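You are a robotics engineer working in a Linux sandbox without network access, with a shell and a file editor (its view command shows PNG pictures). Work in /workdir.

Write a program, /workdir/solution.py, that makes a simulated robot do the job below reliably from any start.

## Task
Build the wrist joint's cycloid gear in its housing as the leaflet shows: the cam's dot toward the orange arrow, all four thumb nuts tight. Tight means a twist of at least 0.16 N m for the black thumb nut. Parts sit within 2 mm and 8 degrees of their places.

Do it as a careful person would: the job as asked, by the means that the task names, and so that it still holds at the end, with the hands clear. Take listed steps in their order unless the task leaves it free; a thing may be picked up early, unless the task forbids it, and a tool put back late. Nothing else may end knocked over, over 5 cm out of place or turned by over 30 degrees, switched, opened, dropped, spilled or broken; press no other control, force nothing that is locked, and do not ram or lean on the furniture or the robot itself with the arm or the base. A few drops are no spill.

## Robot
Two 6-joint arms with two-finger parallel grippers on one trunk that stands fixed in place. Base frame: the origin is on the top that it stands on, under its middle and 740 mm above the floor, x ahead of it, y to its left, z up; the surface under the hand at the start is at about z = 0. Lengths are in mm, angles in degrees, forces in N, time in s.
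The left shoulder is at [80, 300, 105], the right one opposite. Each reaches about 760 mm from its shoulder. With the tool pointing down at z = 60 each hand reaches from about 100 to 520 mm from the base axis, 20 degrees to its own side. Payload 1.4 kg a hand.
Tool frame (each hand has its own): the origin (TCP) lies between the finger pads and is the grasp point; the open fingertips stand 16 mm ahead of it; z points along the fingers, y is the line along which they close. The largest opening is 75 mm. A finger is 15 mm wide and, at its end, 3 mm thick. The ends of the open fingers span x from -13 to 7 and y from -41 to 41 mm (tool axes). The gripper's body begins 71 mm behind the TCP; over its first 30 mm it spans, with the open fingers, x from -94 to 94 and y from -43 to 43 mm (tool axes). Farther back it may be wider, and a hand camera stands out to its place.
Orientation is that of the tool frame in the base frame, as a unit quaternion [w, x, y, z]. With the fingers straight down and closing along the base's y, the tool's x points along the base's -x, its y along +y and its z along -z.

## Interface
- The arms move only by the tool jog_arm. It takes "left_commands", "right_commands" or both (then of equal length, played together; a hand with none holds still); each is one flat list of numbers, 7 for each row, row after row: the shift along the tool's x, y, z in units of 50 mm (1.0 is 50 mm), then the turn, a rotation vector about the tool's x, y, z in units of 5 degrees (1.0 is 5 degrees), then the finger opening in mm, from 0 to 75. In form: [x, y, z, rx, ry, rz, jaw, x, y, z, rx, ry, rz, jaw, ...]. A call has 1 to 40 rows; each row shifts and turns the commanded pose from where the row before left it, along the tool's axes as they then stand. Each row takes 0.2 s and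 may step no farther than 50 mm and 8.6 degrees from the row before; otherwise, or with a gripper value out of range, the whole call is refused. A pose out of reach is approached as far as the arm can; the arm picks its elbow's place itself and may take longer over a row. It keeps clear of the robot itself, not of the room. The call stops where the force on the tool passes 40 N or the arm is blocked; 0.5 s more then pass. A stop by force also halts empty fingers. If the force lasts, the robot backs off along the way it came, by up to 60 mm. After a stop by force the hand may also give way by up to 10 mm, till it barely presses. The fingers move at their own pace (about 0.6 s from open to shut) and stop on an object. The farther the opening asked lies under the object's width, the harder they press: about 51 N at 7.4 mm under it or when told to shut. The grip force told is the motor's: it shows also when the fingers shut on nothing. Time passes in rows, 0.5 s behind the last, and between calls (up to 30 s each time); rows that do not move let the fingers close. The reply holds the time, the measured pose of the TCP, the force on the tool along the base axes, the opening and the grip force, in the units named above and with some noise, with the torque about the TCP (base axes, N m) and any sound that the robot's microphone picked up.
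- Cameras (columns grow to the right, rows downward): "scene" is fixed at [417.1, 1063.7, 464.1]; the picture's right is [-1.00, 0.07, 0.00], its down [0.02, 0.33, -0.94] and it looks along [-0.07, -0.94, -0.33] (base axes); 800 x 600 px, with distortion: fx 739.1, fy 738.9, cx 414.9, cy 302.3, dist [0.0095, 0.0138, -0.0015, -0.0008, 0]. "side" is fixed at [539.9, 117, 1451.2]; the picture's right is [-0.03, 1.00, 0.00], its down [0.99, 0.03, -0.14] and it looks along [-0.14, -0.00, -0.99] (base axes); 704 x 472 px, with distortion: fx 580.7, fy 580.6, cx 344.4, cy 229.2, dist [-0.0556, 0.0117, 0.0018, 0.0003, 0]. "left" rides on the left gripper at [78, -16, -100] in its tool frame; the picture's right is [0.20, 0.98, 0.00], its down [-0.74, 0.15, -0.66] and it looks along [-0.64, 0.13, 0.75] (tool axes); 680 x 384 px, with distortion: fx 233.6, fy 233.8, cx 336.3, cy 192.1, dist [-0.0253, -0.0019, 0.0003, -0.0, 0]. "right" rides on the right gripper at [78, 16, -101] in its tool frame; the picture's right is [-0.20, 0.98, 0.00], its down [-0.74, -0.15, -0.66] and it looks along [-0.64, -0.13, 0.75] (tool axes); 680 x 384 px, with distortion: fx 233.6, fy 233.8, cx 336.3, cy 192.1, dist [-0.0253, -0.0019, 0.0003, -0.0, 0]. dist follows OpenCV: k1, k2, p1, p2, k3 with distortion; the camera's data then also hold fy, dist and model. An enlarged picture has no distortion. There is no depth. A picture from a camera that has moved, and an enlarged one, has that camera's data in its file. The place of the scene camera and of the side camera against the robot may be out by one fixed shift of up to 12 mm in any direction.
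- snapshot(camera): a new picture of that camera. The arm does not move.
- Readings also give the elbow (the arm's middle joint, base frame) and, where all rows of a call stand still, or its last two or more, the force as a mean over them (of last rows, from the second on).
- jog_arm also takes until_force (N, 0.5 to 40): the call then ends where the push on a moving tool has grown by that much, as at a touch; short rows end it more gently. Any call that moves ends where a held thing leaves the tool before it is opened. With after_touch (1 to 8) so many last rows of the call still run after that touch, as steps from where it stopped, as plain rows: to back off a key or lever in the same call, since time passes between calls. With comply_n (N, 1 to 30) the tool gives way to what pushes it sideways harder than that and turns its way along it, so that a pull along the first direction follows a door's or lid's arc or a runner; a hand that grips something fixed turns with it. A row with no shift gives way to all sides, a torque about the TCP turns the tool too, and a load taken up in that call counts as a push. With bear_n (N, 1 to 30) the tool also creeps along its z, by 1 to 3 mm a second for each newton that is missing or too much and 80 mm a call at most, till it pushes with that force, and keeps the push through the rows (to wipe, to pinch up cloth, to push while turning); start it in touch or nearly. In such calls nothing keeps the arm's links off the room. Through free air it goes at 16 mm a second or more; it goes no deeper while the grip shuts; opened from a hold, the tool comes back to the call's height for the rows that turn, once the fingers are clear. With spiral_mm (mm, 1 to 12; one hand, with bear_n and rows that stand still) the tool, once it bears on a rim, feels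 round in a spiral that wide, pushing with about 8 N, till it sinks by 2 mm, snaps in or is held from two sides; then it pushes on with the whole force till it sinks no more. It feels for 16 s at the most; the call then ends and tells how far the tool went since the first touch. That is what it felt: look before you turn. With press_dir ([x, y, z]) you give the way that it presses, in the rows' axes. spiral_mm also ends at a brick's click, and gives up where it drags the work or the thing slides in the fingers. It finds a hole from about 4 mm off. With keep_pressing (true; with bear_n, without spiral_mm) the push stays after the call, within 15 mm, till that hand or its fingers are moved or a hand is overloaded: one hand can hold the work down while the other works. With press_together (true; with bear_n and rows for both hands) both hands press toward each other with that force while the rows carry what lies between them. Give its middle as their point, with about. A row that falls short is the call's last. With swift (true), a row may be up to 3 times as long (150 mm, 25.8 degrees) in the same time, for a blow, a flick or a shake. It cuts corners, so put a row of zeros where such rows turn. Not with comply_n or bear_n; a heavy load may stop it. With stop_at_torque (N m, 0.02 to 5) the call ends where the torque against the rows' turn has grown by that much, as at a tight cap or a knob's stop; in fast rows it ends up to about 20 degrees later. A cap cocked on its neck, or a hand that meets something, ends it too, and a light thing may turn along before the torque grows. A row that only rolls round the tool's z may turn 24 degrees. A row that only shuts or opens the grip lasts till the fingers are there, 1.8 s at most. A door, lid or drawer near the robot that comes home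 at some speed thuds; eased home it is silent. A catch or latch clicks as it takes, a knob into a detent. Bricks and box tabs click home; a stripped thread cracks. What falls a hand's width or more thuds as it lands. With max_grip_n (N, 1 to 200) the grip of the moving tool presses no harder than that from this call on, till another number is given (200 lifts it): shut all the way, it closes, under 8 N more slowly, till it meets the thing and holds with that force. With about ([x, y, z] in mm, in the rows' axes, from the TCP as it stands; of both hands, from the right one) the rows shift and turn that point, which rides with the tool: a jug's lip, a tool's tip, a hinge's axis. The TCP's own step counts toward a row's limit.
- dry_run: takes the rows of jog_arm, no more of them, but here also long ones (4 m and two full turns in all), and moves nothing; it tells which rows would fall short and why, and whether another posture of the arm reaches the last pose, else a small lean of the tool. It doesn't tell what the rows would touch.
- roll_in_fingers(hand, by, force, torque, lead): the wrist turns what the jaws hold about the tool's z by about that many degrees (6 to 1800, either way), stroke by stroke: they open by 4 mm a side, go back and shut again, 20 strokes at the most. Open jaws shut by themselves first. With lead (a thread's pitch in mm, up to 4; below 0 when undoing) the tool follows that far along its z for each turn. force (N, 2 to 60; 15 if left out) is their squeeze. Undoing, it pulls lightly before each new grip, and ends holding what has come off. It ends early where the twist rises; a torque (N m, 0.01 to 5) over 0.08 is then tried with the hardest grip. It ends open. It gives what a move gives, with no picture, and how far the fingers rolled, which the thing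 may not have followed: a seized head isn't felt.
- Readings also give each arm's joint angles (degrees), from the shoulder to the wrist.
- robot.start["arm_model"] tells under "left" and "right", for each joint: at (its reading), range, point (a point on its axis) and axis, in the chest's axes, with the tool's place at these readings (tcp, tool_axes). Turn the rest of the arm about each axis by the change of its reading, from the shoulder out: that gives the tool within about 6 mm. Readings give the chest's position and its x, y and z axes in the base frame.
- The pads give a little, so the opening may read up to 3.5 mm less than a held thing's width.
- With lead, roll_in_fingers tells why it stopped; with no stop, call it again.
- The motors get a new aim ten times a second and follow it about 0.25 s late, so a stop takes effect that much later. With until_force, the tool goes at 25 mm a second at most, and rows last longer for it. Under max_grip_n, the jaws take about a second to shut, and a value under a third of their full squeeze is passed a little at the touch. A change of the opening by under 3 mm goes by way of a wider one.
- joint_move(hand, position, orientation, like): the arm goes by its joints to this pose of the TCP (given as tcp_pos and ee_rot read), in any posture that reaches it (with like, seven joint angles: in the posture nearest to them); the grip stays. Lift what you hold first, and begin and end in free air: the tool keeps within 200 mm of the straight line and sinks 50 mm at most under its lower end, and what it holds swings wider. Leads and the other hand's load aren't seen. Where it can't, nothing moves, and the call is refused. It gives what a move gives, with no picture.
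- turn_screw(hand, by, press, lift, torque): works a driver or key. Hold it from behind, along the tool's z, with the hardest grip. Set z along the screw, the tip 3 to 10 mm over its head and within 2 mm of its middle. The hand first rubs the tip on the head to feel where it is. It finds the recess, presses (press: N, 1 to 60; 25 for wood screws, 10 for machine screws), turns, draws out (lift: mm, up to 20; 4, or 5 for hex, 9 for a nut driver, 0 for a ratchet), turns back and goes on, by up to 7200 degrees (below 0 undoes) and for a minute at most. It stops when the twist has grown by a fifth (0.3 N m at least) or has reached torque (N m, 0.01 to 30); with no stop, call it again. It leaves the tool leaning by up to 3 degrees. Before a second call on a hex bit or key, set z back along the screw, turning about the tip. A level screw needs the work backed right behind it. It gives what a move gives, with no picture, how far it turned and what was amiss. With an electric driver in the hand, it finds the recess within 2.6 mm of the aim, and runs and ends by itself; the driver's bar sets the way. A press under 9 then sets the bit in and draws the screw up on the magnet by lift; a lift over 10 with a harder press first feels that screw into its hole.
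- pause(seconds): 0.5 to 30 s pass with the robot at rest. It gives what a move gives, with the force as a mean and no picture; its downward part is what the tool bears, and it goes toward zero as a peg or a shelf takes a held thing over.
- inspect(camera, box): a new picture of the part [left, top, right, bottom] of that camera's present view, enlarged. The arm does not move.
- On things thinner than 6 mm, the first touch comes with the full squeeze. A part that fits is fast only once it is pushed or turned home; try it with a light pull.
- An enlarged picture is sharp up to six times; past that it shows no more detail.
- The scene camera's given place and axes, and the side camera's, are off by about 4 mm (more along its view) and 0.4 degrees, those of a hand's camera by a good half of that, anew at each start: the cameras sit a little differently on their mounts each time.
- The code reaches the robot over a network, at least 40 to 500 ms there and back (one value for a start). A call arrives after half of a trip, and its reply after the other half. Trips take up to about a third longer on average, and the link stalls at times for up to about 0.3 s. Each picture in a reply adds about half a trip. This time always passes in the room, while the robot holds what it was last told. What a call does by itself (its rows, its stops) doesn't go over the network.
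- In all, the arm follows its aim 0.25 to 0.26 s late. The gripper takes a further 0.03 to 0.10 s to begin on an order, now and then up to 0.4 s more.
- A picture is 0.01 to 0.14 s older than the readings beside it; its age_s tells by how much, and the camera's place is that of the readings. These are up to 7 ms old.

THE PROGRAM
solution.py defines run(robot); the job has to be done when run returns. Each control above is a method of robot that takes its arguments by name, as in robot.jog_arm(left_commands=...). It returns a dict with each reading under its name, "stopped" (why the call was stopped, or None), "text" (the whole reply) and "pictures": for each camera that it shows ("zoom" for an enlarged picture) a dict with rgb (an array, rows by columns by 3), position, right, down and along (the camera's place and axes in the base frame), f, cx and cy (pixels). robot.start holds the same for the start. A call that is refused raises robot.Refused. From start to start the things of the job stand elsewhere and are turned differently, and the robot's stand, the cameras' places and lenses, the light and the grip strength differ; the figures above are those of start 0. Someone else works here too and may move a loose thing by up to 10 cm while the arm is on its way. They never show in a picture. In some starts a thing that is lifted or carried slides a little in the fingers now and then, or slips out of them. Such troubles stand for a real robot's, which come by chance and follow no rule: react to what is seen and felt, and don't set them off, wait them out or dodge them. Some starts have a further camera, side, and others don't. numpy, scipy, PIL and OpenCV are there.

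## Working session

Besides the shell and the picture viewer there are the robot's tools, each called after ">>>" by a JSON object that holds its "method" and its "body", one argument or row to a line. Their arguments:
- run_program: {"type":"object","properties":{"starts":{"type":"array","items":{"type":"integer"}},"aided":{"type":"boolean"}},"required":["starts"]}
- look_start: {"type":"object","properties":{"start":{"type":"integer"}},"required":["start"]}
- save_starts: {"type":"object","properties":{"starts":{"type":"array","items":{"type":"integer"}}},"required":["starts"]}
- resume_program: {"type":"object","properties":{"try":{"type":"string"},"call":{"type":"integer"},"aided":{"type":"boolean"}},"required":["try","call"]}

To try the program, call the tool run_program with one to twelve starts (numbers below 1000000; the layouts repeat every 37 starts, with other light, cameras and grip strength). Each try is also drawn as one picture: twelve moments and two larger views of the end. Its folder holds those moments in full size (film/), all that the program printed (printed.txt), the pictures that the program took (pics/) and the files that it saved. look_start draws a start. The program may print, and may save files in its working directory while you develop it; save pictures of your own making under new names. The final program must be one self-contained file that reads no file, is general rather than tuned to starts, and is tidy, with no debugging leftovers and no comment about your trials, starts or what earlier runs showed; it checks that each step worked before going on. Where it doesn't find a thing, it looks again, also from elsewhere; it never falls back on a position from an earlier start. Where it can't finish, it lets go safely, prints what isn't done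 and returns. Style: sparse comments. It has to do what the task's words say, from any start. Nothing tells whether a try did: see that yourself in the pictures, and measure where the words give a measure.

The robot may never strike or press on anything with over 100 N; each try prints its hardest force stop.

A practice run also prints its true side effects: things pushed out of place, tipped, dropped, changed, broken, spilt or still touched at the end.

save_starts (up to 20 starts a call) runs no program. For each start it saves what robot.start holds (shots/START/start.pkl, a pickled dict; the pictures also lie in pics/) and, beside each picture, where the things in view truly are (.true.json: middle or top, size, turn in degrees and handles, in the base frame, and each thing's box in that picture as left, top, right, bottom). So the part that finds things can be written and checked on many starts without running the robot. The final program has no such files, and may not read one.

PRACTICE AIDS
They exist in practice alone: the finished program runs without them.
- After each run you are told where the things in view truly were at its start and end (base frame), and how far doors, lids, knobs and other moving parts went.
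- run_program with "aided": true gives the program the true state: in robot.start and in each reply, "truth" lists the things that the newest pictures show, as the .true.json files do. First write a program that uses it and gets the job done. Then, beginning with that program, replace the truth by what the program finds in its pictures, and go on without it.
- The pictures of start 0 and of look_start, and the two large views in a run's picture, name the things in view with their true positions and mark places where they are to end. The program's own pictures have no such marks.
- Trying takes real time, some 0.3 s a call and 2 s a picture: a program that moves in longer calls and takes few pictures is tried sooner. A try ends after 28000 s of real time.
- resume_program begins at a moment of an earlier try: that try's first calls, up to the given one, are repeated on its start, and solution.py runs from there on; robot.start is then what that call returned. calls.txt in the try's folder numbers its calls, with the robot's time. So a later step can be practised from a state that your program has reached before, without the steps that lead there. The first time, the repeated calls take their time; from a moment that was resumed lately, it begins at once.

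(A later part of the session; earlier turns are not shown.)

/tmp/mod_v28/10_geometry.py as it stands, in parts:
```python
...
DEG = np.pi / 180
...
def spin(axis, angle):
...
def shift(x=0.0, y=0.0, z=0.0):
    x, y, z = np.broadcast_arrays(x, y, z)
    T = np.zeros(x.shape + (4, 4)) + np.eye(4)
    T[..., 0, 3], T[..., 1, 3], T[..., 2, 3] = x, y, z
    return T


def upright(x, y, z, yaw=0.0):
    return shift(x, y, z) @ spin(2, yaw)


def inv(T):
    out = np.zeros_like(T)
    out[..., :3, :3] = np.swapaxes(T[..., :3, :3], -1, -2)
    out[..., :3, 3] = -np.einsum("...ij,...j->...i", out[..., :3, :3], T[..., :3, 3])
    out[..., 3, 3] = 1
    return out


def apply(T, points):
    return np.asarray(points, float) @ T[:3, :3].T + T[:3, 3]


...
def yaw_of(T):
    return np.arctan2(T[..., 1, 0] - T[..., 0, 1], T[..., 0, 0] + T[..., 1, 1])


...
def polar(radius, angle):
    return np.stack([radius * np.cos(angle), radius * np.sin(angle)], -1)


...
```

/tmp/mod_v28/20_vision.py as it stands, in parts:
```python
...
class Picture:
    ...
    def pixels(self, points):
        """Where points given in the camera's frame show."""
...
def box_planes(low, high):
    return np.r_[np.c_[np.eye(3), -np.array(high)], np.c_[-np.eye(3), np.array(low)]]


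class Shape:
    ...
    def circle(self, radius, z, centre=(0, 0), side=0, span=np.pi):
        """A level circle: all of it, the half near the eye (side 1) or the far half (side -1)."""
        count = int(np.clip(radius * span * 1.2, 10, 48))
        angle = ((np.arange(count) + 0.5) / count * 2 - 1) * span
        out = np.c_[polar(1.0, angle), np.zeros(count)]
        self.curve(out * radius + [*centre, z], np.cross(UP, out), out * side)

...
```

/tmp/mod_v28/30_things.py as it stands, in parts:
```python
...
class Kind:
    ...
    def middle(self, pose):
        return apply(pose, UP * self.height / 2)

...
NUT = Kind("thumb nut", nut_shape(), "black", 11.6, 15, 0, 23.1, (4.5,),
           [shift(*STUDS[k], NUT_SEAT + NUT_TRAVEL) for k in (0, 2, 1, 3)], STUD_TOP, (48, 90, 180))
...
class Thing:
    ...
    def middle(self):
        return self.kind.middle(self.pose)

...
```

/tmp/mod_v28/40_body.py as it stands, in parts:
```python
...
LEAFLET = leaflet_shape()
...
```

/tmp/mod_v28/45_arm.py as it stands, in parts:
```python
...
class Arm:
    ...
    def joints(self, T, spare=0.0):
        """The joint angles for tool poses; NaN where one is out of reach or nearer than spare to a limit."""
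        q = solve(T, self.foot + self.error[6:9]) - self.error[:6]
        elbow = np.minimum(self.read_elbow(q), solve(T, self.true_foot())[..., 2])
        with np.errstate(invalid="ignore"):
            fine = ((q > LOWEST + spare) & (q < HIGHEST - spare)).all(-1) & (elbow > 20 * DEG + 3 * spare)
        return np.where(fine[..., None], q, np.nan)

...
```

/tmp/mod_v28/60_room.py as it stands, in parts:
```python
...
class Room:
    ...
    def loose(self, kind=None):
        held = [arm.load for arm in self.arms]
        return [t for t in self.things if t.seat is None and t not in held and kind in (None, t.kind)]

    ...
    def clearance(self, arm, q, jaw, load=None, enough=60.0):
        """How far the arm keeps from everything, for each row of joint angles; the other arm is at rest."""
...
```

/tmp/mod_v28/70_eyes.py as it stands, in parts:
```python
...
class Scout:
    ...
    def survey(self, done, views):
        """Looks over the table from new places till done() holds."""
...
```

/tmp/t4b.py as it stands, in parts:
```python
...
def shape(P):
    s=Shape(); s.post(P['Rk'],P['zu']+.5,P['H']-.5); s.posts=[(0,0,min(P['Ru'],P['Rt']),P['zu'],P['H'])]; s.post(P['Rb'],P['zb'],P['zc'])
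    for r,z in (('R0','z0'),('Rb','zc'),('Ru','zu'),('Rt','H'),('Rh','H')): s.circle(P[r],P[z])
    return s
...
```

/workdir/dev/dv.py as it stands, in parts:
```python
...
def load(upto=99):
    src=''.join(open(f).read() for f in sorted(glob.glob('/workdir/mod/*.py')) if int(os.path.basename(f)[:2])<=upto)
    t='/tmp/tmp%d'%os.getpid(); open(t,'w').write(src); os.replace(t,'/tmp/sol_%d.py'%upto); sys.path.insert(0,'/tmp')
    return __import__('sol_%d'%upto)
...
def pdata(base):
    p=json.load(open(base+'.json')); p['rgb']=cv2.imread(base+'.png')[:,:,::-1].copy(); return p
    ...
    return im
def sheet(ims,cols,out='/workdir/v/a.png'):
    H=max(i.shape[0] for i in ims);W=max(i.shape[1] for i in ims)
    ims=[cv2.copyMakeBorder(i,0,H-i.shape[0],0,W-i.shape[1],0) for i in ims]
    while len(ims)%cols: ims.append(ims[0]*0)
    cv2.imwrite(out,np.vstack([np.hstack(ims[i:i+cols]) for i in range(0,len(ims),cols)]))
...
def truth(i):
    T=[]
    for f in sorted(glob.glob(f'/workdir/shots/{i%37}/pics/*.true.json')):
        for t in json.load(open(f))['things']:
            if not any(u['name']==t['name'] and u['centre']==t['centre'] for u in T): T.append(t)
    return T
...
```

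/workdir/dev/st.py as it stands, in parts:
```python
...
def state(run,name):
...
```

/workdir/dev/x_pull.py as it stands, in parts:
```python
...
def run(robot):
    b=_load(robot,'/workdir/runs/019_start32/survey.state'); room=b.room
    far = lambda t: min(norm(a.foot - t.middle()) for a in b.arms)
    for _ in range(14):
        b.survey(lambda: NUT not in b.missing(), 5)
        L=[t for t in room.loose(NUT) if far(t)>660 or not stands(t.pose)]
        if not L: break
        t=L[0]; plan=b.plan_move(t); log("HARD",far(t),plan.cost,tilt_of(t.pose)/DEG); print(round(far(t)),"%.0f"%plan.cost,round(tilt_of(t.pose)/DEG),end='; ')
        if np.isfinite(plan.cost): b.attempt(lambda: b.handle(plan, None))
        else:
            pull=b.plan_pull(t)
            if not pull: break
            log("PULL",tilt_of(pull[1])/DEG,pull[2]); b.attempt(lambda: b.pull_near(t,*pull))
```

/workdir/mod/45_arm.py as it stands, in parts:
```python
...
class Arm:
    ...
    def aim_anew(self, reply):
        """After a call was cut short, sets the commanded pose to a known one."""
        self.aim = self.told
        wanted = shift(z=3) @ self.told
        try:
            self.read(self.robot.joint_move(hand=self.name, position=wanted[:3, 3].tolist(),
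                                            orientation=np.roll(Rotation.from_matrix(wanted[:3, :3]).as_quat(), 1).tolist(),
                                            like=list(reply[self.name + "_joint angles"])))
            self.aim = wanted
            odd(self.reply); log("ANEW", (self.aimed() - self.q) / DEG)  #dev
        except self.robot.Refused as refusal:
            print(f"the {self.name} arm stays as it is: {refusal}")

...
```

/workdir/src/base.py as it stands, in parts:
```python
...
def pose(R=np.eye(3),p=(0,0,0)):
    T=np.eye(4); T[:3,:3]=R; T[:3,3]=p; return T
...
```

View /workdir/runs/028_start147/film.png

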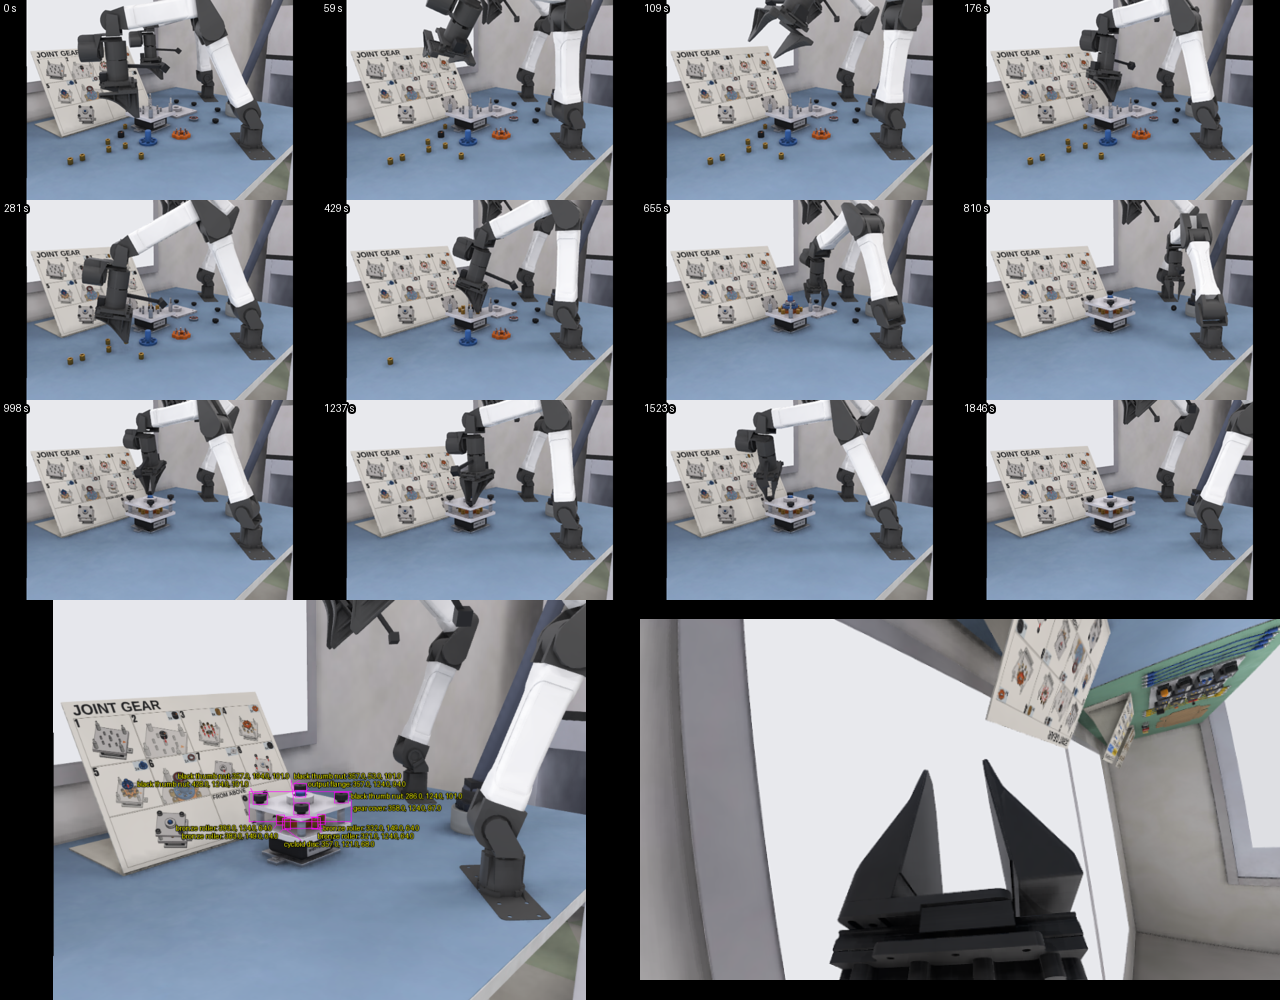

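```bash
cd /workdir && cat > /tmp/ends.py <<'EOF'
import sys,glob,cv2,numpy as np,json
run=sys.argv[1]; tiles=[]
for d in sorted(glob.glob(f'/workdir/runs/{run}_*')):
    f=sorted(glob.glob(d+'/film/*.png'))[-1]; im=cv2.imread(f)
    b,g,r=[im[...,k].astype(int) for k in range(3)]
    import pickle
    sys.path.insert(0,'/workdir')
    j=json.load(open(sorted(glob.glob(d+'/pics/000_scene*.json'))[0])) if glob.glob(d+'/pics/000_scene*.json') else None
    H=None
    if j and glob.glob(d+'/survey.state'):
        import solution
        sys.modules.setdefault('program',solution)
        class U(pickle.Unpickler):
            def find_class(s,m,n):
                try: return super().find_class(m,n)
                except Exception: return getattr(solution,n)
        H=U(open(d+'/survey.state','rb')).load()[2]['housing'][:3,3]+[0,0,20]
    if H is not None:
        p=H-np.array(j['position']); z=p@j['along']; s=im.shape[1]/ (2*round(j['cx']/400)*400)
        u,v=(j['cx']+j['f']*(p@j['right'])/z)*s,(j['cy']+j['f']*(p@j['down'])/z)*s; h=110*j['f']/z*s
        M=np.array([[160/h,0,160-u*160/h],[0,160/h,130-v*160/h]]); t=cv2.warpAffine(im,M,(320,260),flags=cv2.INTER_CUBIC)
    else: t=cv2.resize(im,(320,260))
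    cv2.putText(t,d.split('start')[1],(4,18),0,.6,(0,0,255),2); tiles.append(t)
while len(tiles)%4: tiles.append(tiles[0]*0)
cv2.imwrite('/workdir/v/a.png',np.vstack([np.hstack(tiles[i:i+4]) for i in range(0,len(tiles),4)]))
EOF
ls runs/028_start137/pics | head -5; python3 /tmp/ends.py 028
```

```text
000_left.json
000_left.png
000_right.json
000_right.png
000_scene.json
```

View /workdir/v/a.png

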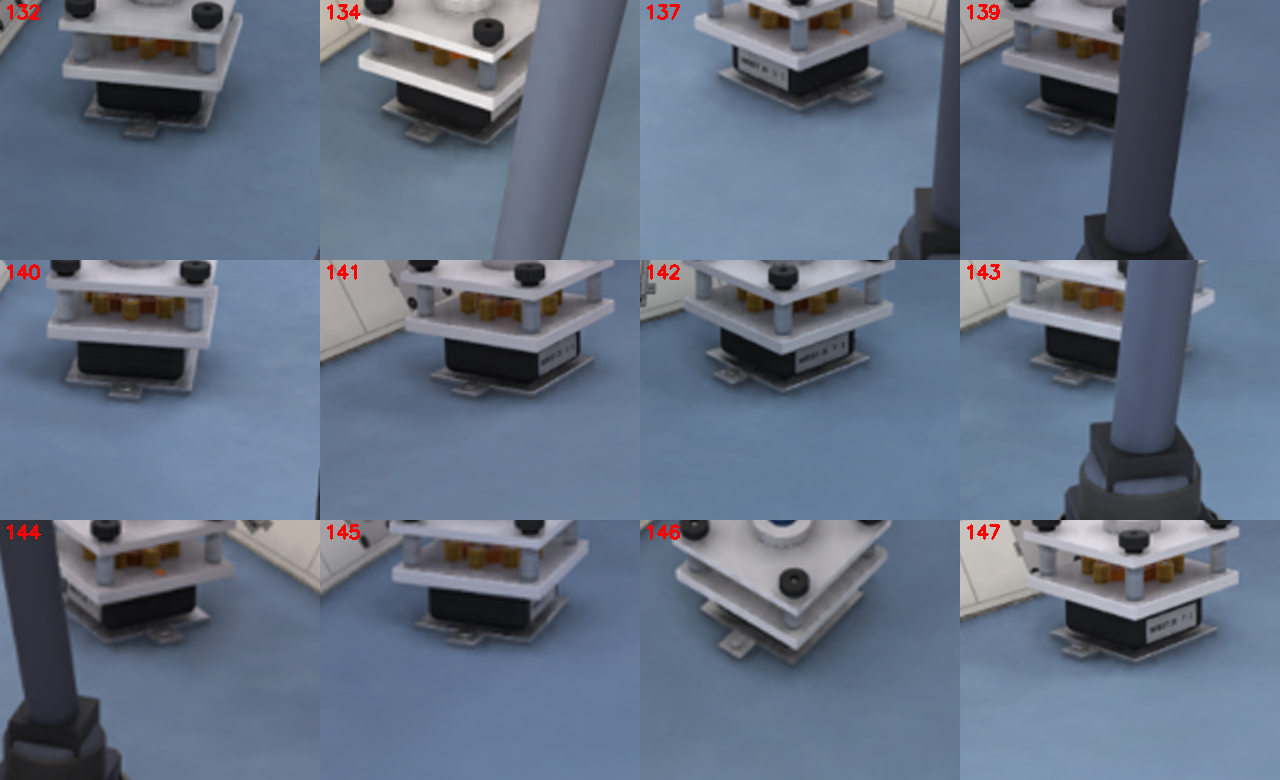

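```bash
cd /workdir && sed -i 's/+\[0,0,20\]/+[0,0,85]/' /tmp/ends.py && python3 /tmp/ends.py 028
```

```text
(no output)
```

View /workdir/v/a.png

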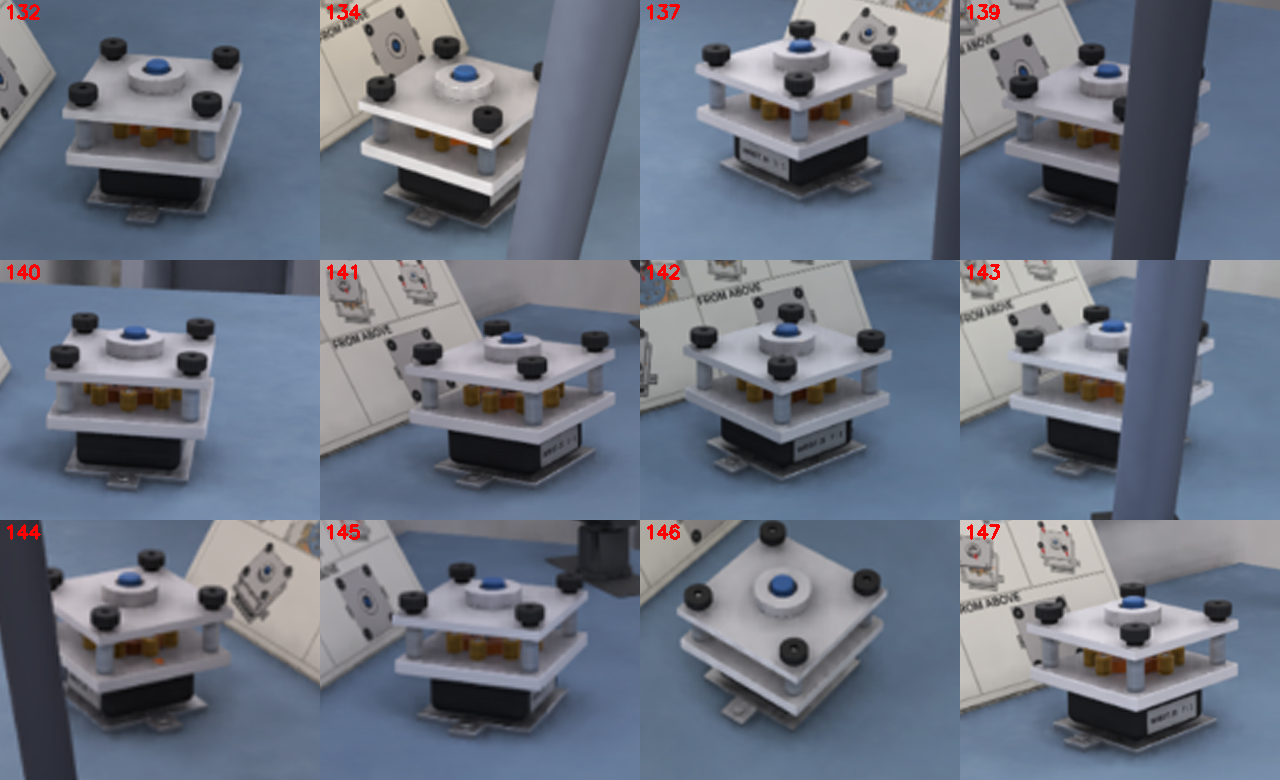

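```bash
cd /workdir && cat dev/st.py dev/dv.py /tmp/t1.py /tmp/t7.py; ls shots | head -50; grep -n "leaflet" mod/70_eyes.py
```

```text
from dv import *
S=load(); exec('from sol_99 import *'); S.log=lambda *a:None
def state(run,name):
    d,arms,room,things=pickle.load(open(f'/workdir/runs/{run}/{name}.state','rb')); s=Builder.__new__(Builder); s.__dict__.update(d); s.arms=[]
    start=pickle.load(open('/workdir/shots/0/start.pkl','rb'))
    for a in arms:
        arm=Arm.__new__(Arm); arm.__dict__.update(a); s.arms.append(arm); arm.lens=Picture(start['pictures'][arm.name])
    s.room=Room(s.arms); s.room.__dict__.update(room)
    s.room.things=[Thing(next(k for k in KINDS if k.name==n),p,seat) for n,p,seat in things]
    return s
import glob,json,pickle,sys,os,time
import numpy as np, cv2
def load(upto=99):
    src=''.join(open(f).read() for f in sorted(glob.glob('/workdir/mod/*.py')) if int(os.path.basename(f)[:2])<=upto)
    t='/tmp/tmp%d'%os.getpid(); open(t,'w').write(src); os.replace(t,'/tmp/sol_%d.py'%upto); sys.path.insert(0,'/tmp')
    return __import__('sol_%d'%upto)
np.set_printoptions(precision=2,suppress=True,linewidth=200)
def pdata(base):
    p=json.load(open(base+'.json')); p['rgb']=cv2.imread(base+'.png')[:,:,::-1].copy(); return p
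def draw(S,pic,items,sc=1,gain=1.0,crop=None):
    im=cv2.resize(pic.rgb[:,:,::-1],None,fx=sc,fy=sc,interpolation=cv2.INTER_CUBIC)
    if gain!=1: im=(255*(im/255.)**(1/gain)).astype('u1')
    allu=[]
    for it,col in zip(items,[(0,0,255),(0,255,0),(255,0,255),(0,255,255)]*20):
        _,uv,_=S.outline(pic,*it); allu.append(uv)
        for u in uv: cv2.circle(im,tuple(int(x) for x in ((u+.5)*sc-.5)*16),16,col,-1,cv2.LINE_AA,4)
    if crop and len(allu[0]):
        u=allu[0]*sc; c=(u.min(0)+u.max(0))/2; w=np.ptp(u,axis=0).max()*.62
        M=np.array([[crop/2/w,0,crop/2-c[0]*crop/2/w],[0,crop/2/w,crop/2-c[1]*crop/2/w]]); im=cv2.warpAffine(im,M,(crop,crop),flags=cv2.INTER_CUBIC)
    return im
def sheet(ims,cols,out='/workdir/v/a.png'):
    H=max(i.shape[0] for i in ims);W=max(i.shape[1] for i in ims)
    ims=[cv2.copyMakeBorder(i,0,H-i.shape[0],0,W-i.shape[1],0) for i in ims]
    while len(ims)%cols: ims.append(ims[0]*0)
    cv2.imwrite(out,np.vstack([np.hstack(ims[i:i+cols]) for i in range(0,len(ims),cols)]))
def label(im,s): cv2.putText(im,s,(3,14),0,.5,(0,255,255),1); return im
def truth(i):
    T=[]
    for f in sorted(glob.glob(f'/workdir/shots/{i%37}/pics/*.true.json')):
        for t in json.load(open(f))['things']:
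            if not any(u['name']==t['name'] and u['centre']==t['centre'] for u in T): T.append(t)
    return T
def recs(run):
    out=[]
    with open(f'/workdir/runs/{run}/rec.pkl','rb') as f:
        while True:
            try: out.append(pickle.load(f))
            except EOFError: return out
_IDX={}
def recpic(S,run,r):
    import zlib
    if run not in _IDX:
        c=f'/tmp/idx_{run}.pkl'
        if not os.path.exists(c): pickle.dump({zlib.crc32(cv2.imread(f)[::8,::8,::-1].tobytes()):f[:-4] for f in glob.glob(f'/workdir/runs/{run}/pics/*.png')},open(c,'wb'))
        _IDX[run]=pickle.load(open(c,'rb'))
    p=S.Picture(pdata(_IDX[run][r['key']])); p.place=r['place']
    if r['mount'] is not None: p.hand=(S.hand_shape(r['jaw']),r['mount'])
    return p
import sys; sys.path.insert(0,'/workdir/dev')
from st import *
s=state('027_start133','cover')
t=max(s.room.loose(NUT),key=lambda t:t.pose[0,3]); arm=s.arms[1]; s.room.things=[x for x in s.room.things if x.seat is not None or x is t]
print(t.middle(), norm(t.middle()-arm.foot), 'in leaflet', apply(inv(s.room.leaflet),t.middle()),'in housing',apply(inv(s.room.housing),t.middle()), distance_to(LEAFLET,apply(inv(s.room.leaflet),t.middle()[None])))
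print(s.plan_pull(t))
lf=s.room.leaflet; s.room.leaflet=shift(z=-1000)@lf; p=s.plan_pull(t); print(p and (180-tilt_of(p[1])/DEG,p[2], arm.joints(p[1])/DEG))
import sys; sys.path.insert(0,'/workdir/dev')
from st import *
s=state('027_start133','cover')
slope = np.array([0, np.sin(30 * DEG), np.cos(30 * DEG)])
LEAFLET.blocks=[np.r_[box_planes([-210, 0, -5], [210, 160, 260]), [[0, -slope[2], slope[1], -1.0],[0, slope[2], -slope[1], -5.0]]], box_planes([-210,0,-5],[210,150,4])]
t=max(s.room.loose(NUT),key=lambda t:t.pose[0,3]); arm=s.arms[1]; s.room.things=[x for x in s.room.things if x.seat is not None]
m=t.middle(); out=np.arctan2(*(m-arm.foot)[1::-1])
H,P,R=np.array(list(product(range(-20,81,4),range(34,86,3),range(-110,111,10)))).T
for short in (-12,-6,0,6,12,20):
    tip=np.r_[m[:2]+polar(-short,out),15]
    T=upright(*tip,out+H*DEG)@spin(1,np.pi-P*DEG)@upright(0,0,-16,R*DEG)
    q=arm.joints(T,0.5*DEG); ok=np.nonzero(~np.isnan(q).any(1))[0]
    c=np.concatenate([s.room.clearance(arm,q[k],0,enough=30) for k in np.array_split(ok,20)])
    b=np.argsort(-c)[:3]; print(short,len(ok),(c>1.5).sum(),[(int(H[ok[k]]),int(P[ok[k]]),int(R[ok[k]]),round(float(c[k]),1)) for k in b], q[ok[b[0]]]/DEG)
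    cen,rad,link=s.room.balls(arm,q[ok[b[:1]]],0); L=apply(inv(s.room.leaflet),cen[0]); d=distance_to(LEAFLET,L)-rad; k=np.argsort(d)[:2]
    print('    ',[(body_balls(-1,0)[j].round().tolist(),L[j].round().tolist(),round(float(d[j]))) for j in k],'table',round((cen[0,:,2]-rad).min()))
0
1
10
11
12
13
14
15
16
17
18
19
2
20
21
22
23
24
25
26
27
28
29
3
30
31
32
33
34
35
36
4
5
6
7
8
9
276:    def find_leaflet(self, views):
297:        log("leaflet", fit.quality, fit.count, step_of(inv(usual) @ fit.pose) / [DEG, DEG, DEG, 1, 1, 1], show("leaf", pictures[-1], (LEAFLET, fit.pose, others)))  #dev
299:            self.room.leaflet = fit.pose
305:        self.find_leaflet(self.calibrate(first) + self.calibrate(self.arms[first is self.arms[0]]))
```

```bash
cd /workdir && sed -n 262,320p mod/70_eyes.py; cat > /tmp/t8.py <<'EOF'
import sys; sys.path.insert(0,'/workdir/dev')
from st import *
# scene views that see the leaflet from the side or behind
rows=[]
for d in sorted(glob.glob('/workdir/runs/02[78]_*')):
    run=os.path.basename(d); s=state(run,'survey'); p=Picture(pdata(d+'/pics/000_scene'))
    rows.append((apply(inv(s.room.leaflet),p.place[:3,3]).round(),run))
for r in rows: print(r)
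print([t for t in truth(22) if 'leaf' in t['name'] or 'sheet' in t['name']])
print({t['name'] for t in truth(22)})
EOF
python3 /tmp/t8.py
```

```text
                return views
            try:
                self.go(arm, self.telling_view(arm), 35.0)
            except Trouble:
                continue
            if arm.fingertips is None:
                self.find_fingertips(arm)
            span = (60, 35, 25, 16)[len(arm.sightings)] if len(arm.sightings) < 4 else 10
            fit = self.fit_housing(arm, self.room.housing, span)
            if fit:
                self.take_in(arm, fit)
                views.append((arm, arm.q, arm.snapshot()))
        raise Trouble(f"the {arm.name} arm could not be calibrated")

    def find_leaflet(self, views):
        pictures = []
        for arm, q, picture in views:
            picture.place = arm.camera(q)
            pictures.append(picture)
        others = [(HOUSING_BULK, self.room.housing), *POLE]
        usual = self.room.housing @ LEAFLET_PLACE

        def match(pose):
            total = 0.0
            for picture in pictures:
                _, uv, normals = outline(picture, LEAFLET, pose, others)
                bins = np.rint(np.arctan2(normals[:, 1], normals[:, 0]) / np.pi * 12).astype(int) % 12
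                u, v = np.rint(uv / 2 - 0.25).astype(int).T
                total += sum(picture.edge_maps(0.5)[b][y, x] - 0.15 for b, x, y in zip(bins, u, v))
            return total

        pose = usual
        for steps in ([shift(0, y) for y in range(-36, 37, 4)], [shift(x) for x in range(-100, 101, 4)]) * 2:
            pose = max((pose @ step for step in steps), key=match)
        fit = refine(pictures, LEAFLET, pose, [0.01, 0.01, 0.02, 10, 10, 5], 5, others)
        log("leaflet", fit.quality, fit.count, step_of(inv(usual) @ fit.pose) / [DEG, DEG, DEG, 1, 1, 1], show("leaf", pictures[-1], (LEAFLET, fit.pose, others)))  #dev
        if fit.quality > 0.4:
            self.room.leaflet = fit.pose

    def set_up(self):
        for arm in self.arms:
            arm.move([READY + [-10 * DEG * arm.side, 0, 0, 0, 0, 0], arm.rest])
        first = self.find_housing()
        self.find_leaflet(self.calibrate(first) + self.calibrate(self.arms[first is self.arms[0]]))
        self.cells = apply(self.room.housing, TABLE_CELLS)

    # ---- loose parts

    def identify(self, arm, kinds, spot, span, but=None):
        """Looks closely at a spot of the table; gives the kind and pose of the part that is there."""
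        radius, height = max(kind.radius for kind in kinds), max(kind.height for kind in kinds)
        picture = arm.zoom(cage(shift(*spot[:2]), radius + span + 3, height))
        others = self.room.screens(arm, but)
        lying = [(tilt, kind) for kind in kinds if but or kind in self.missing() for tilt in kind.lies]
        best = (0.7, None, None)
        for tilt, kind in [(0, kind) for kind in kinds] + sorted(lying, key=lambda pair: pair[0]):
            if tilt and best[0] > 0.93:
                break
            fit = fit_resting(picture, kind, spot, tilt * DEG, span, others)
(array([-835., -386.,  358.]), '027_start112')
(array([ 137., -432., 1115.]), '027_start113')
(array([ 824., -328.,  563.]), '027_start114')
(array([ 764., -529.,  577.]), '027_start115')
(array([-895., -926.,  568.]), '027_start117')
(array([-882., -582.,  418.]), '027_start123')
(array([-562., -899.,  353.]), '027_start124')
(array([-653., -647.,  451.]), '027_start127')
(array([-643., -913.,  363.]), '027_start130')
(array([-877., -510.,  464.]), '027_start131')
(array([-1066.,  -659.,   707.]), '027_start133')
(array([  892., -1017.,   594.]), '027_start135')
(array([-826., -326.,  471.]), '028_start132')
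(array([-775., -582.,  519.]), '028_start134')
(array([ 650., -795.,  430.]), '028_start137')
(array([-807., -629.,  419.]), '028_start139')
(array([-914., -261.,  383.]), '028_start140')
(array([-786., -667.,  321.]), '028_start141')
(array([-645., -839.,  413.]), '028_start142')
(array([-787., -651.,  362.]), '028_start143')
(array([1010., -747.,  569.]), '028_start144')
(array([-909., -493.,  369.]), '028_start145')
(array([-642., -648.,  893.]), '028_start146')
(array([-613., -767.,  344.]), '028_start147')
[]
{'bronze roller', 'cycloid disc', 'ball bearing', 'eccentric cam', 'gear cover', 'output flange', 'black thumb nut'}
```

```bash
cd /workdir && cat > /tmp/t9.py <<'EOF'
import sys; sys.path.insert(0,'/workdir/dev')
from st import *
ims=[]
def lines(p,L,segs,sc,box):
    x0,y0,x1,y1=box; im=cv2.resize(p.rgb[y0:y1,x0:x1,::-1],None,fx=sc,fy=sc,interpolation=cv2.INTER_CUBIC)
    for a,b in segs:
        uv=(p.pixels(apply(inv(p.place)@L,np.linspace(a,b,12)))-(x0,y0)+.5)*sc-.5
        for u in uv: cv2.circle(im,tuple(int(v) for v in u),1,(0,0,255),-1)
    return im
s=state('027_start133','survey'); L=s.room.leaflet
segs=[((210,0,3),(210,148.5,260)),((210,0,0),(210,150,0)),((210,150,0),(-210,150,0)),((-210,0,3),(-210,148.5,260)),((-210,0,0),(-210,150,0))]
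p=Picture(pdata('/workdir/shots/22/pics/000_scene')); ims.append(lines(p,L,segs,2.5,(540,160,800,420)))
for run in ('027_start114','028_start140'):
    s=state(run,'survey'); p=Picture(pdata(f'/workdir/runs/{run}/pics/000_scene')); L=s.room.leaflet
    side=np.sign(apply(inv(L),p.place[:3,3])[0]); c=p.pixels(apply(inv(p.place)@L,[[210*side,90,120]]))[0].astype(int)
    x0,y0=np.clip(c-130,0,(p.width-260,p.height-260)); ims.append(lines(p,L,segs,2.5,(x0,y0,x0+260,y0+260)))
sheet(ims,3)
EOF
python3 /tmp/t9.py
```

```text
(no output)
```

View /workdir/v/a.png

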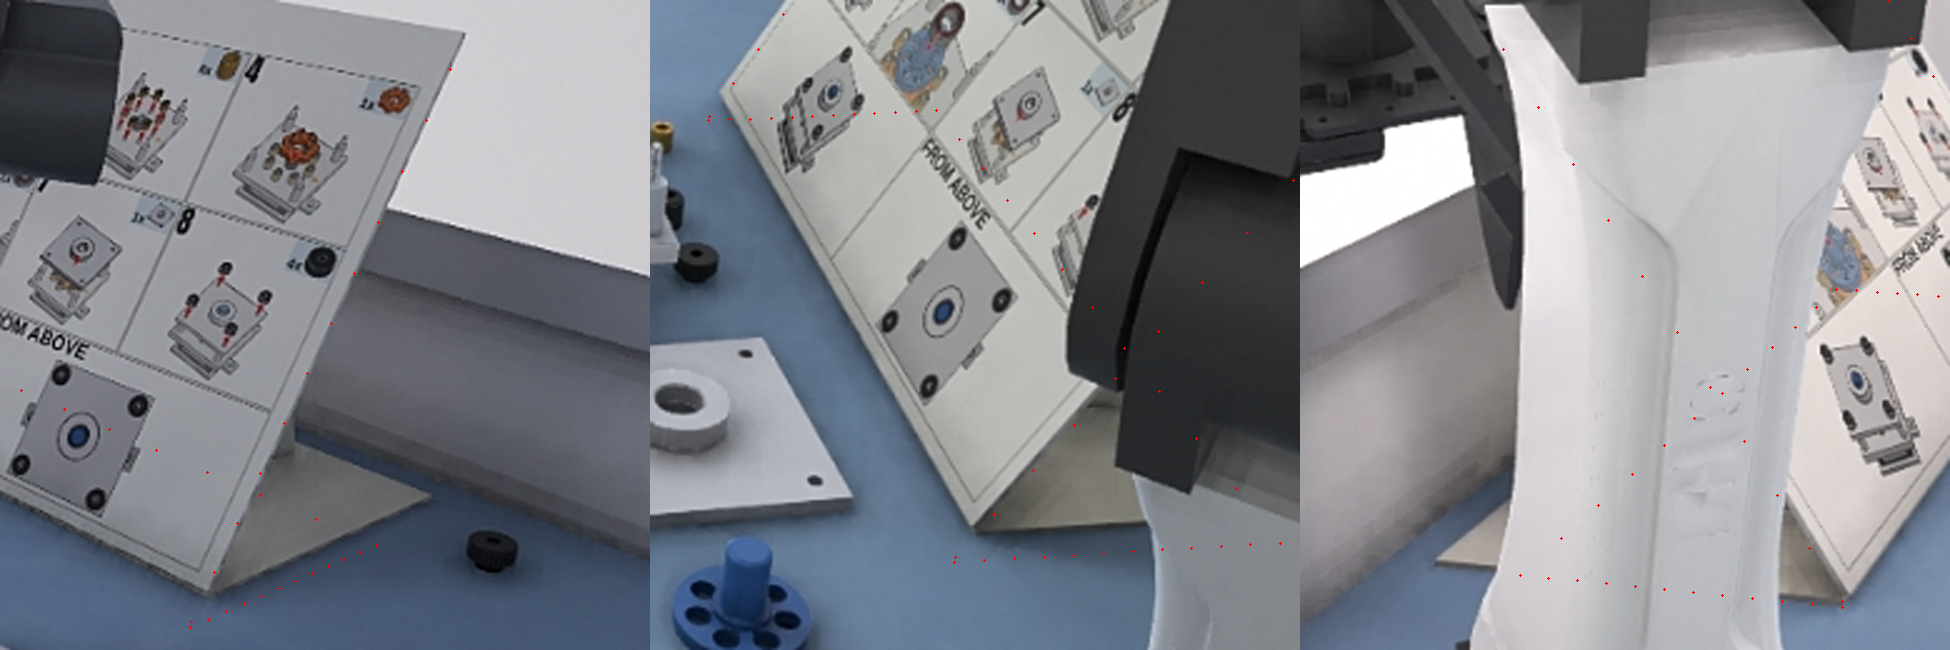

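```bash
cd /workdir && grep -hE "hook|pulled|  short|  press" runs/028_start143/log.txt runs/028_start139/log.txt | cut -c1-150 | head -60
cat > /tmp/t10.py <<'EOF'
import sys; sys.path.insert(0,'/workdir/dev')
from st import *
s=state('027_start133','cover')
slope = np.array([0, np.sin(30 * DEG), np.cos(30 * DEG)])
LEAFLET.blocks=[np.r_[box_planes([-210, 0, -5], [210, 160, 260]), [[0, -slope[2], slope[1], -1.0],[0, slope[2], -slope[1], -5.0]]], box_planes([-210,0,-5],[210,175,4])]
t=max(s.room.loose(NUT),key=lambda t:t.pose[0,3]); arm=s.arms[1]; s.room.things=[x for x in s.room.things if x.seat is not None]
m=t.middle(); out=np.arctan2(*(m-arm.foot)[1::-1]); print(out/DEG, yaw_of(s.room.leaflet)/DEG)
H,P,R=np.array(list(product(range(-20,41,2),range(50,80,2),range(60,117,5)))).T
for beyond in (15,12,9,6,3,0,-4):
    tip=np.r_[m[:2]+polar(beyond,out),15]
    T=upright(*tip,out+H*DEG)@spin(1,np.pi-P*DEG)@upright(0,0,-16,R*DEG)@shift(np.interp(R,(75,90,105),(-6,0,7))*0,3.5)
    res=[]
    for z in (0,10,20,42):
        q=arm.joints(shift(z=z)@T,2.5*DEG); ok=np.nonzero(~np.isnan(q).any(1))[0]; c=np.full(len(T),-99.)
        if len(ok): c[ok]=np.concatenate([s.room.clearance(arm,q[k],0,enough=30) for k in np.array_split(ok,20) if len(k)])
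        res.append(c)
    res=np.array(res)
    for n in (2,3,4):
        c=res[:n].min(0); k=c.argmax(); print(beyond,n,(c>1.5).sum(),(int(H[k]),int(P[k]),int(R[k])),res[:,k].round(1), arm.joints(T[k])/DEG)
EOF
python3 /tmp/t10.py
```

```text
 884.6  192   hook 110.0 [-0.02  1.01  1.77] [   9.89   71.66   45.54   -5.67  -28.51 -101.92]
 890.1  193   hook 110.0 [-0.12 -1.05 -1.27] [   9.88   72.97   45.     -5.85  -28.91 -102.14]
 890.1  193   short [0. 0. 0.]
 895.2  193   press [ 1.29  0.42 -1.15] [-2.3  0.   0.8] 335
 896.7  194   pulled [-3.75 -2.4  -0.5 ] [5.4 0.8 0.3] (array([0.88, 0.79, 0.52]), np.float64(0.0))
 899.3  195   pulled [-9.22 -7.7  -0.37] [1.  0.4 1.1] (array([3.26, 2.61, 0.29]), np.float64(0.0))
 902.1  197   pulled [-15.35 -13.14  -0.37] [ 0.4 -0.8  0.9] (array([4.82, 2.88, 0.43]), np.float64(0.0))
 904.9  198   pulled [-20.88 -19.5   -0.16] [1.5 0.6 0.1] (array([9.49, 8.13, 0.8 ]), np.float64(0.0))
 916.5  202   hook 113.0 [-0.09  0.66  0.97] [   9.57   68.82   49.     -2.33  -27.91 -103.53]
 918.9  204   hook 113.0 [-0.03 -0.13  0.29] [   9.69   69.56   49.76   -4.08  -27.84 -103.42]
 918.9  204   short [0. 0. 0.]
 923.5  204   press [ 1.35  0.78 -2.23] [-6.  -0.7  0.7] 362
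 925.0  204   pulled [-3.55 -2.38 -1.32] [ 2.7  1.  -1.2] (array([ 0.88, -0.33,  0.35]), np.float64(0.0))
 926.7  206   pulled [-9.75 -6.9  -1.01] [1.3 0.7 0.1] (array([2.69, 1.32, 0.34]), np.float64(0.0))
 930.2  207   pulled [-15.8  -11.92  -0.39] [2.3 0.  0.5] (array([5.02, 2.47, 0.63]), np.float64(0.0))
 931.9  207   pulled [-21.77 -17.34  -0.15] [1.7 0.4 0.4] (array([6.62, 4.09, 0.43]), np.float64(0.0))
 945.9  212   hook 116.0 [-0.33  1.64  0.83] [   8.22   64.88   54.42    0.73  -31.14 -107.94]
 948.7  212   hook 116.0 [ 0.04  0.04 -0.47] [   8.23   65.04   55.43   -1.2   -31.33 -107.66]
 948.7  212   short [0. 0. 0.]
 952.2  212   press [ 1.86  0.34 -1.1 ] [-0.1  0.3  0.8] 377
 953.7  213   pulled [-3.58 -2.35 -0.96] [2.3 1.2 1.2] (array([-0.25, -0.24,  0.03]), np.float64(0.0))
 956.3  215   pulled [-9.76 -6.59 -0.34] [2.4 1.4 0.8] (array([1.86, 0.82, 0.13]), np.float64(0.0))
 959.0  215   pulled [-16.67 -11.01   0.11] [ 2.1 -0.2  0.7] (array([3.97, 1.58, 0.17]), np.float64(0.0))
 960.7  215   pulled [-22.38 -17.23   0.48] [1.2 1.5 1.6] (array([5.34, 3.26, 0.01]), np.float64(0.0))
 975.0  220   hook 122.0 [ 0.77  0.02 -0.36] [ 5.68 61.99 55.58  3.86 -8.   84.55]
 978.8  220   hook 122.0 [ 0.42 -0.59  0.05] [ 5.67 63.03 56.32  2.21 -8.   84.63]
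 978.8  220   short [0. 0. 0.]
 983.0  220   press [ 0.78  0.07 -0.15] [ 3.5 -0.5  0.4] 391
 984.5  220   pulled [-5.18 -1.51  0.  ] [1.3 0.  0.7] (array([-0.23, -0.37,  0.52]), np.float64(0.0))
 986.1  220   pulled [-12.23  -2.69   0.68] [ 2.5 -0.3  1.3] (array([2.31, 0.21, 0.56]), np.float64(0.0))
 987.9  221   pulled [-20.37  -3.94   1.48] [1.8 0.2 0.6] (array([4.67, 0.44, 0.54]), np.float64(0.0))
 989.6  221   pulled [-28.6   -4.8    2.43] [4.1 0.5 0.2] (array([ 8.16, -0.08,  0.72]), np.float64(0.0))
 608.6  133   hook 119.0 [ 0.06 -0.15 -0.13] [  9.96  69.07  44.89   6.31 -14.68 -98.78]
 612.6  133   hook 119.0 [-0.43  0.54  0.73] [  9.76  69.84  46.32   4.37 -14.73 -98.97]
 612.6  133   short [0. 0. 0.]
 615.4  133   press [1.85 0.19 5.56] [ 0.9 -0.3  0.2] 205
 617.2  133   pulled [-9.8  -5.73  0.31] [2.1 0.2 0.2] (array([4.19, 2.19, 0.49]), np.float64(0.0))
 619.1  134   pulled [-22.95 -11.83   0.13] [ 0.7 -0.1 -0.2] (array([10.69,  2.59,  2.35]), np.float64(0.0))
 631.5  138   hook 122.0 [ 0.02 -0.59  0.87] [ 10.3   67.53  45.07  10.97 -13.5  -99.23]
 634.4  139   hook 122.0 [ 0.11 -1.73 -0.41] [ 10.15  67.69  47.11   8.38 -13.53 -99.22]
 634.4  139   short [0. 0. 0.]
 638.2  139   press [2.17 1.37 0.92] [4.1 0.2 0.1] 212
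 640.0  139   pulled [-8.94 -5.54 -0.62] [1.3 0.9 0.5] (array([0.42, 0.05, 0.48]), np.float64(0.0))
 642.5  140   pulled [-20.71 -10.96  -0.02] [1.8 1.2 0.8] (array([3.88, 1.08, 0.03]), np.float64(0.0))
 645.0  141   pulled [-34.37 -17.97   0.21] [ 1.4 -0.1  0.5] (array([12.46,  6.82, -0.09]), np.float64(0.0))
 662.9  149   hook 125.0 [-0.15  1.34 -0.23] [ 5.35 62.65 52.3  10.57 -0.84 89.17]
 664.4  149   hook 125.0 [-0.31  1.48  0.44] [ 5.47 63.3  53.48  8.7  -0.73 89.2 ]
 664.4  149   short [0. 0. 0.]
 668.1  149   press [ 1.53  0.66 -2.45] [ 2.  -0.3  1. ] 222
 669.9  149   pulled [-9.05 -2.44 -1.32] [1.5 0.9 1.4] (array([0.04, 0.16, 1.57]), np.float64(0.0))
 671.8  149   pulled [-22.76  -3.87  -0.2 ] [ 1.8 -0.2  1.5] (array([3.01, 0.71, 1.28]), np.float64(0.0))
 673.8  150   pulled [-36.18  -5.85   0.44] [1.5 0.2 1.6] (array([5.44, 0.85, 1.12]), np.float64(0.0))
 675.8  150   pulled [-50.41  -7.76   0.42] [ 2.   0.5 -0.6] (array([5.87, 0.5 , 0.86]), np.float64(0.0))
 677.7  150   pulled [-64.11  -9.96   0.29] [-1.3  0.1  0.7] (array([5.54, 0.81, 0.85]), np.float64(0.0))
 679.6  150   pulled [-78.54 -11.38   0.51] [3.7 0.5 0.5] (array([5.33, 0.28, 1.15]), np.float64(0.0))
14.06467846887295 -46.14846785933432
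15 2 90 (8, 72, 65) [  5.3   6.    1.  -99. ] [  8.59  72.53  45.29 -13.22 -13.08  63.61]
15 3 39 (4, 70, 70) [ 4.   4.4  3.9 -7. ] [  9.51  71.13  47.05 -11.87  -8.31  69.89]
15 4 0 (2, 74, 60) [ 0.5  1.5 -0.5 -2.1] [ 10.39  69.54  52.74 -20.11  -5.74  61.3 ]
12 2 73 (6, 70, 60) [  5.3   5.3   0.3 -99. ] [  9.36  70.88  46.05 -10.49 -10.32  59.14]
12 3 10 (4, 72, 70) [ 3.9  2.1  2.1 -8.5] [  9.45  69.66  52.   -17.36  -8.48  70.17]
12 4 0 (2, 76, 65) [-1.   0.4 -2.1 -3.6] [ 10.13  68.79  57.07 -25.7   -6.05  66.45]
9 2 44 (6, 72, 65) [  3.8   3.5  -1.4 -12.4] [  9.06  69.35  51.81 -16.73 -10.74  64.41]
9 3 0 (4, 72, 70) [  1.6   0.7   0.2 -10.7] [  9.42  68.67  54.   -18.38  -8.5   70.16]
9 4 0 (2, 76, 65) [-1.  -1.1 -4.3 -5.6] [ 10.11  67.93  58.86 -26.62  -6.07  66.44]
6 2 2 (6, 74, 65) [  1.6   1.6  -2.7 -13.6] [  8.98  68.25  56.05 -21.91 -10.93  64.78]
6 3 0 (6, 76, 65) [ -1.    1.1  -1.5 -12.4] [  8.93  68.36  57.91 -25.91 -11.09  65.16]
6 4 0 (2, 78, 65) [-4.5 -3.4 -5.4 -7.2] [ 10.06  67.42  62.04 -31.31  -6.17  66.65]
3 2 0 (6, 74, 65) [  0.2   0.   -4.9 -12.2] [  8.95  67.36  57.88 -22.84 -10.96  64.77]
3 3 0 (-2, 58, 95) [ -2.3  -2.3  -2.7 -99. ] [10.73 68.16 45.95  3.98 -1.36 97.03]
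3 4 0 (2, 78, 65) [-4.9 -4.9 -7.7 -8.8] [ 10.03  66.65  63.66 -32.15  -6.19  66.65]
0 2 0 (0, 58, 90) [ -1.   -1.6 -99.  -99. ] [10.21 68.29 44.92  4.94 -3.5  90.69]
0 3 0 (-2, 58, 90) [ -3.6  -4.2  -4.4 -99. ] [10.73 67.53 46.46  4.11 -1.36 92.03]
0 4 0 (2, 64, 75) [-3.2 -3.3 -7.3 -9.8] [ 9.88 66.83 50.88 -5.46 -5.81 75.07]
-4 2 0 (4, 54, 115) [ -3.9  -3.9 -99.  -99. ] [  9.36  68.01  45.56   8.87  -7.24 112.56]
-4 3 0 (-2, 58, 85) [ -6.3  -6.8  -7.  -99. ] [10.76 66.51 47.73  3.85 -1.34 87.05]
-4 4 0 (-2, 60, 90) [-6.7 -7.5 -7.6 -9.5] [10.69 64.97 53.31 -2.18 -1.43 92.07]
```

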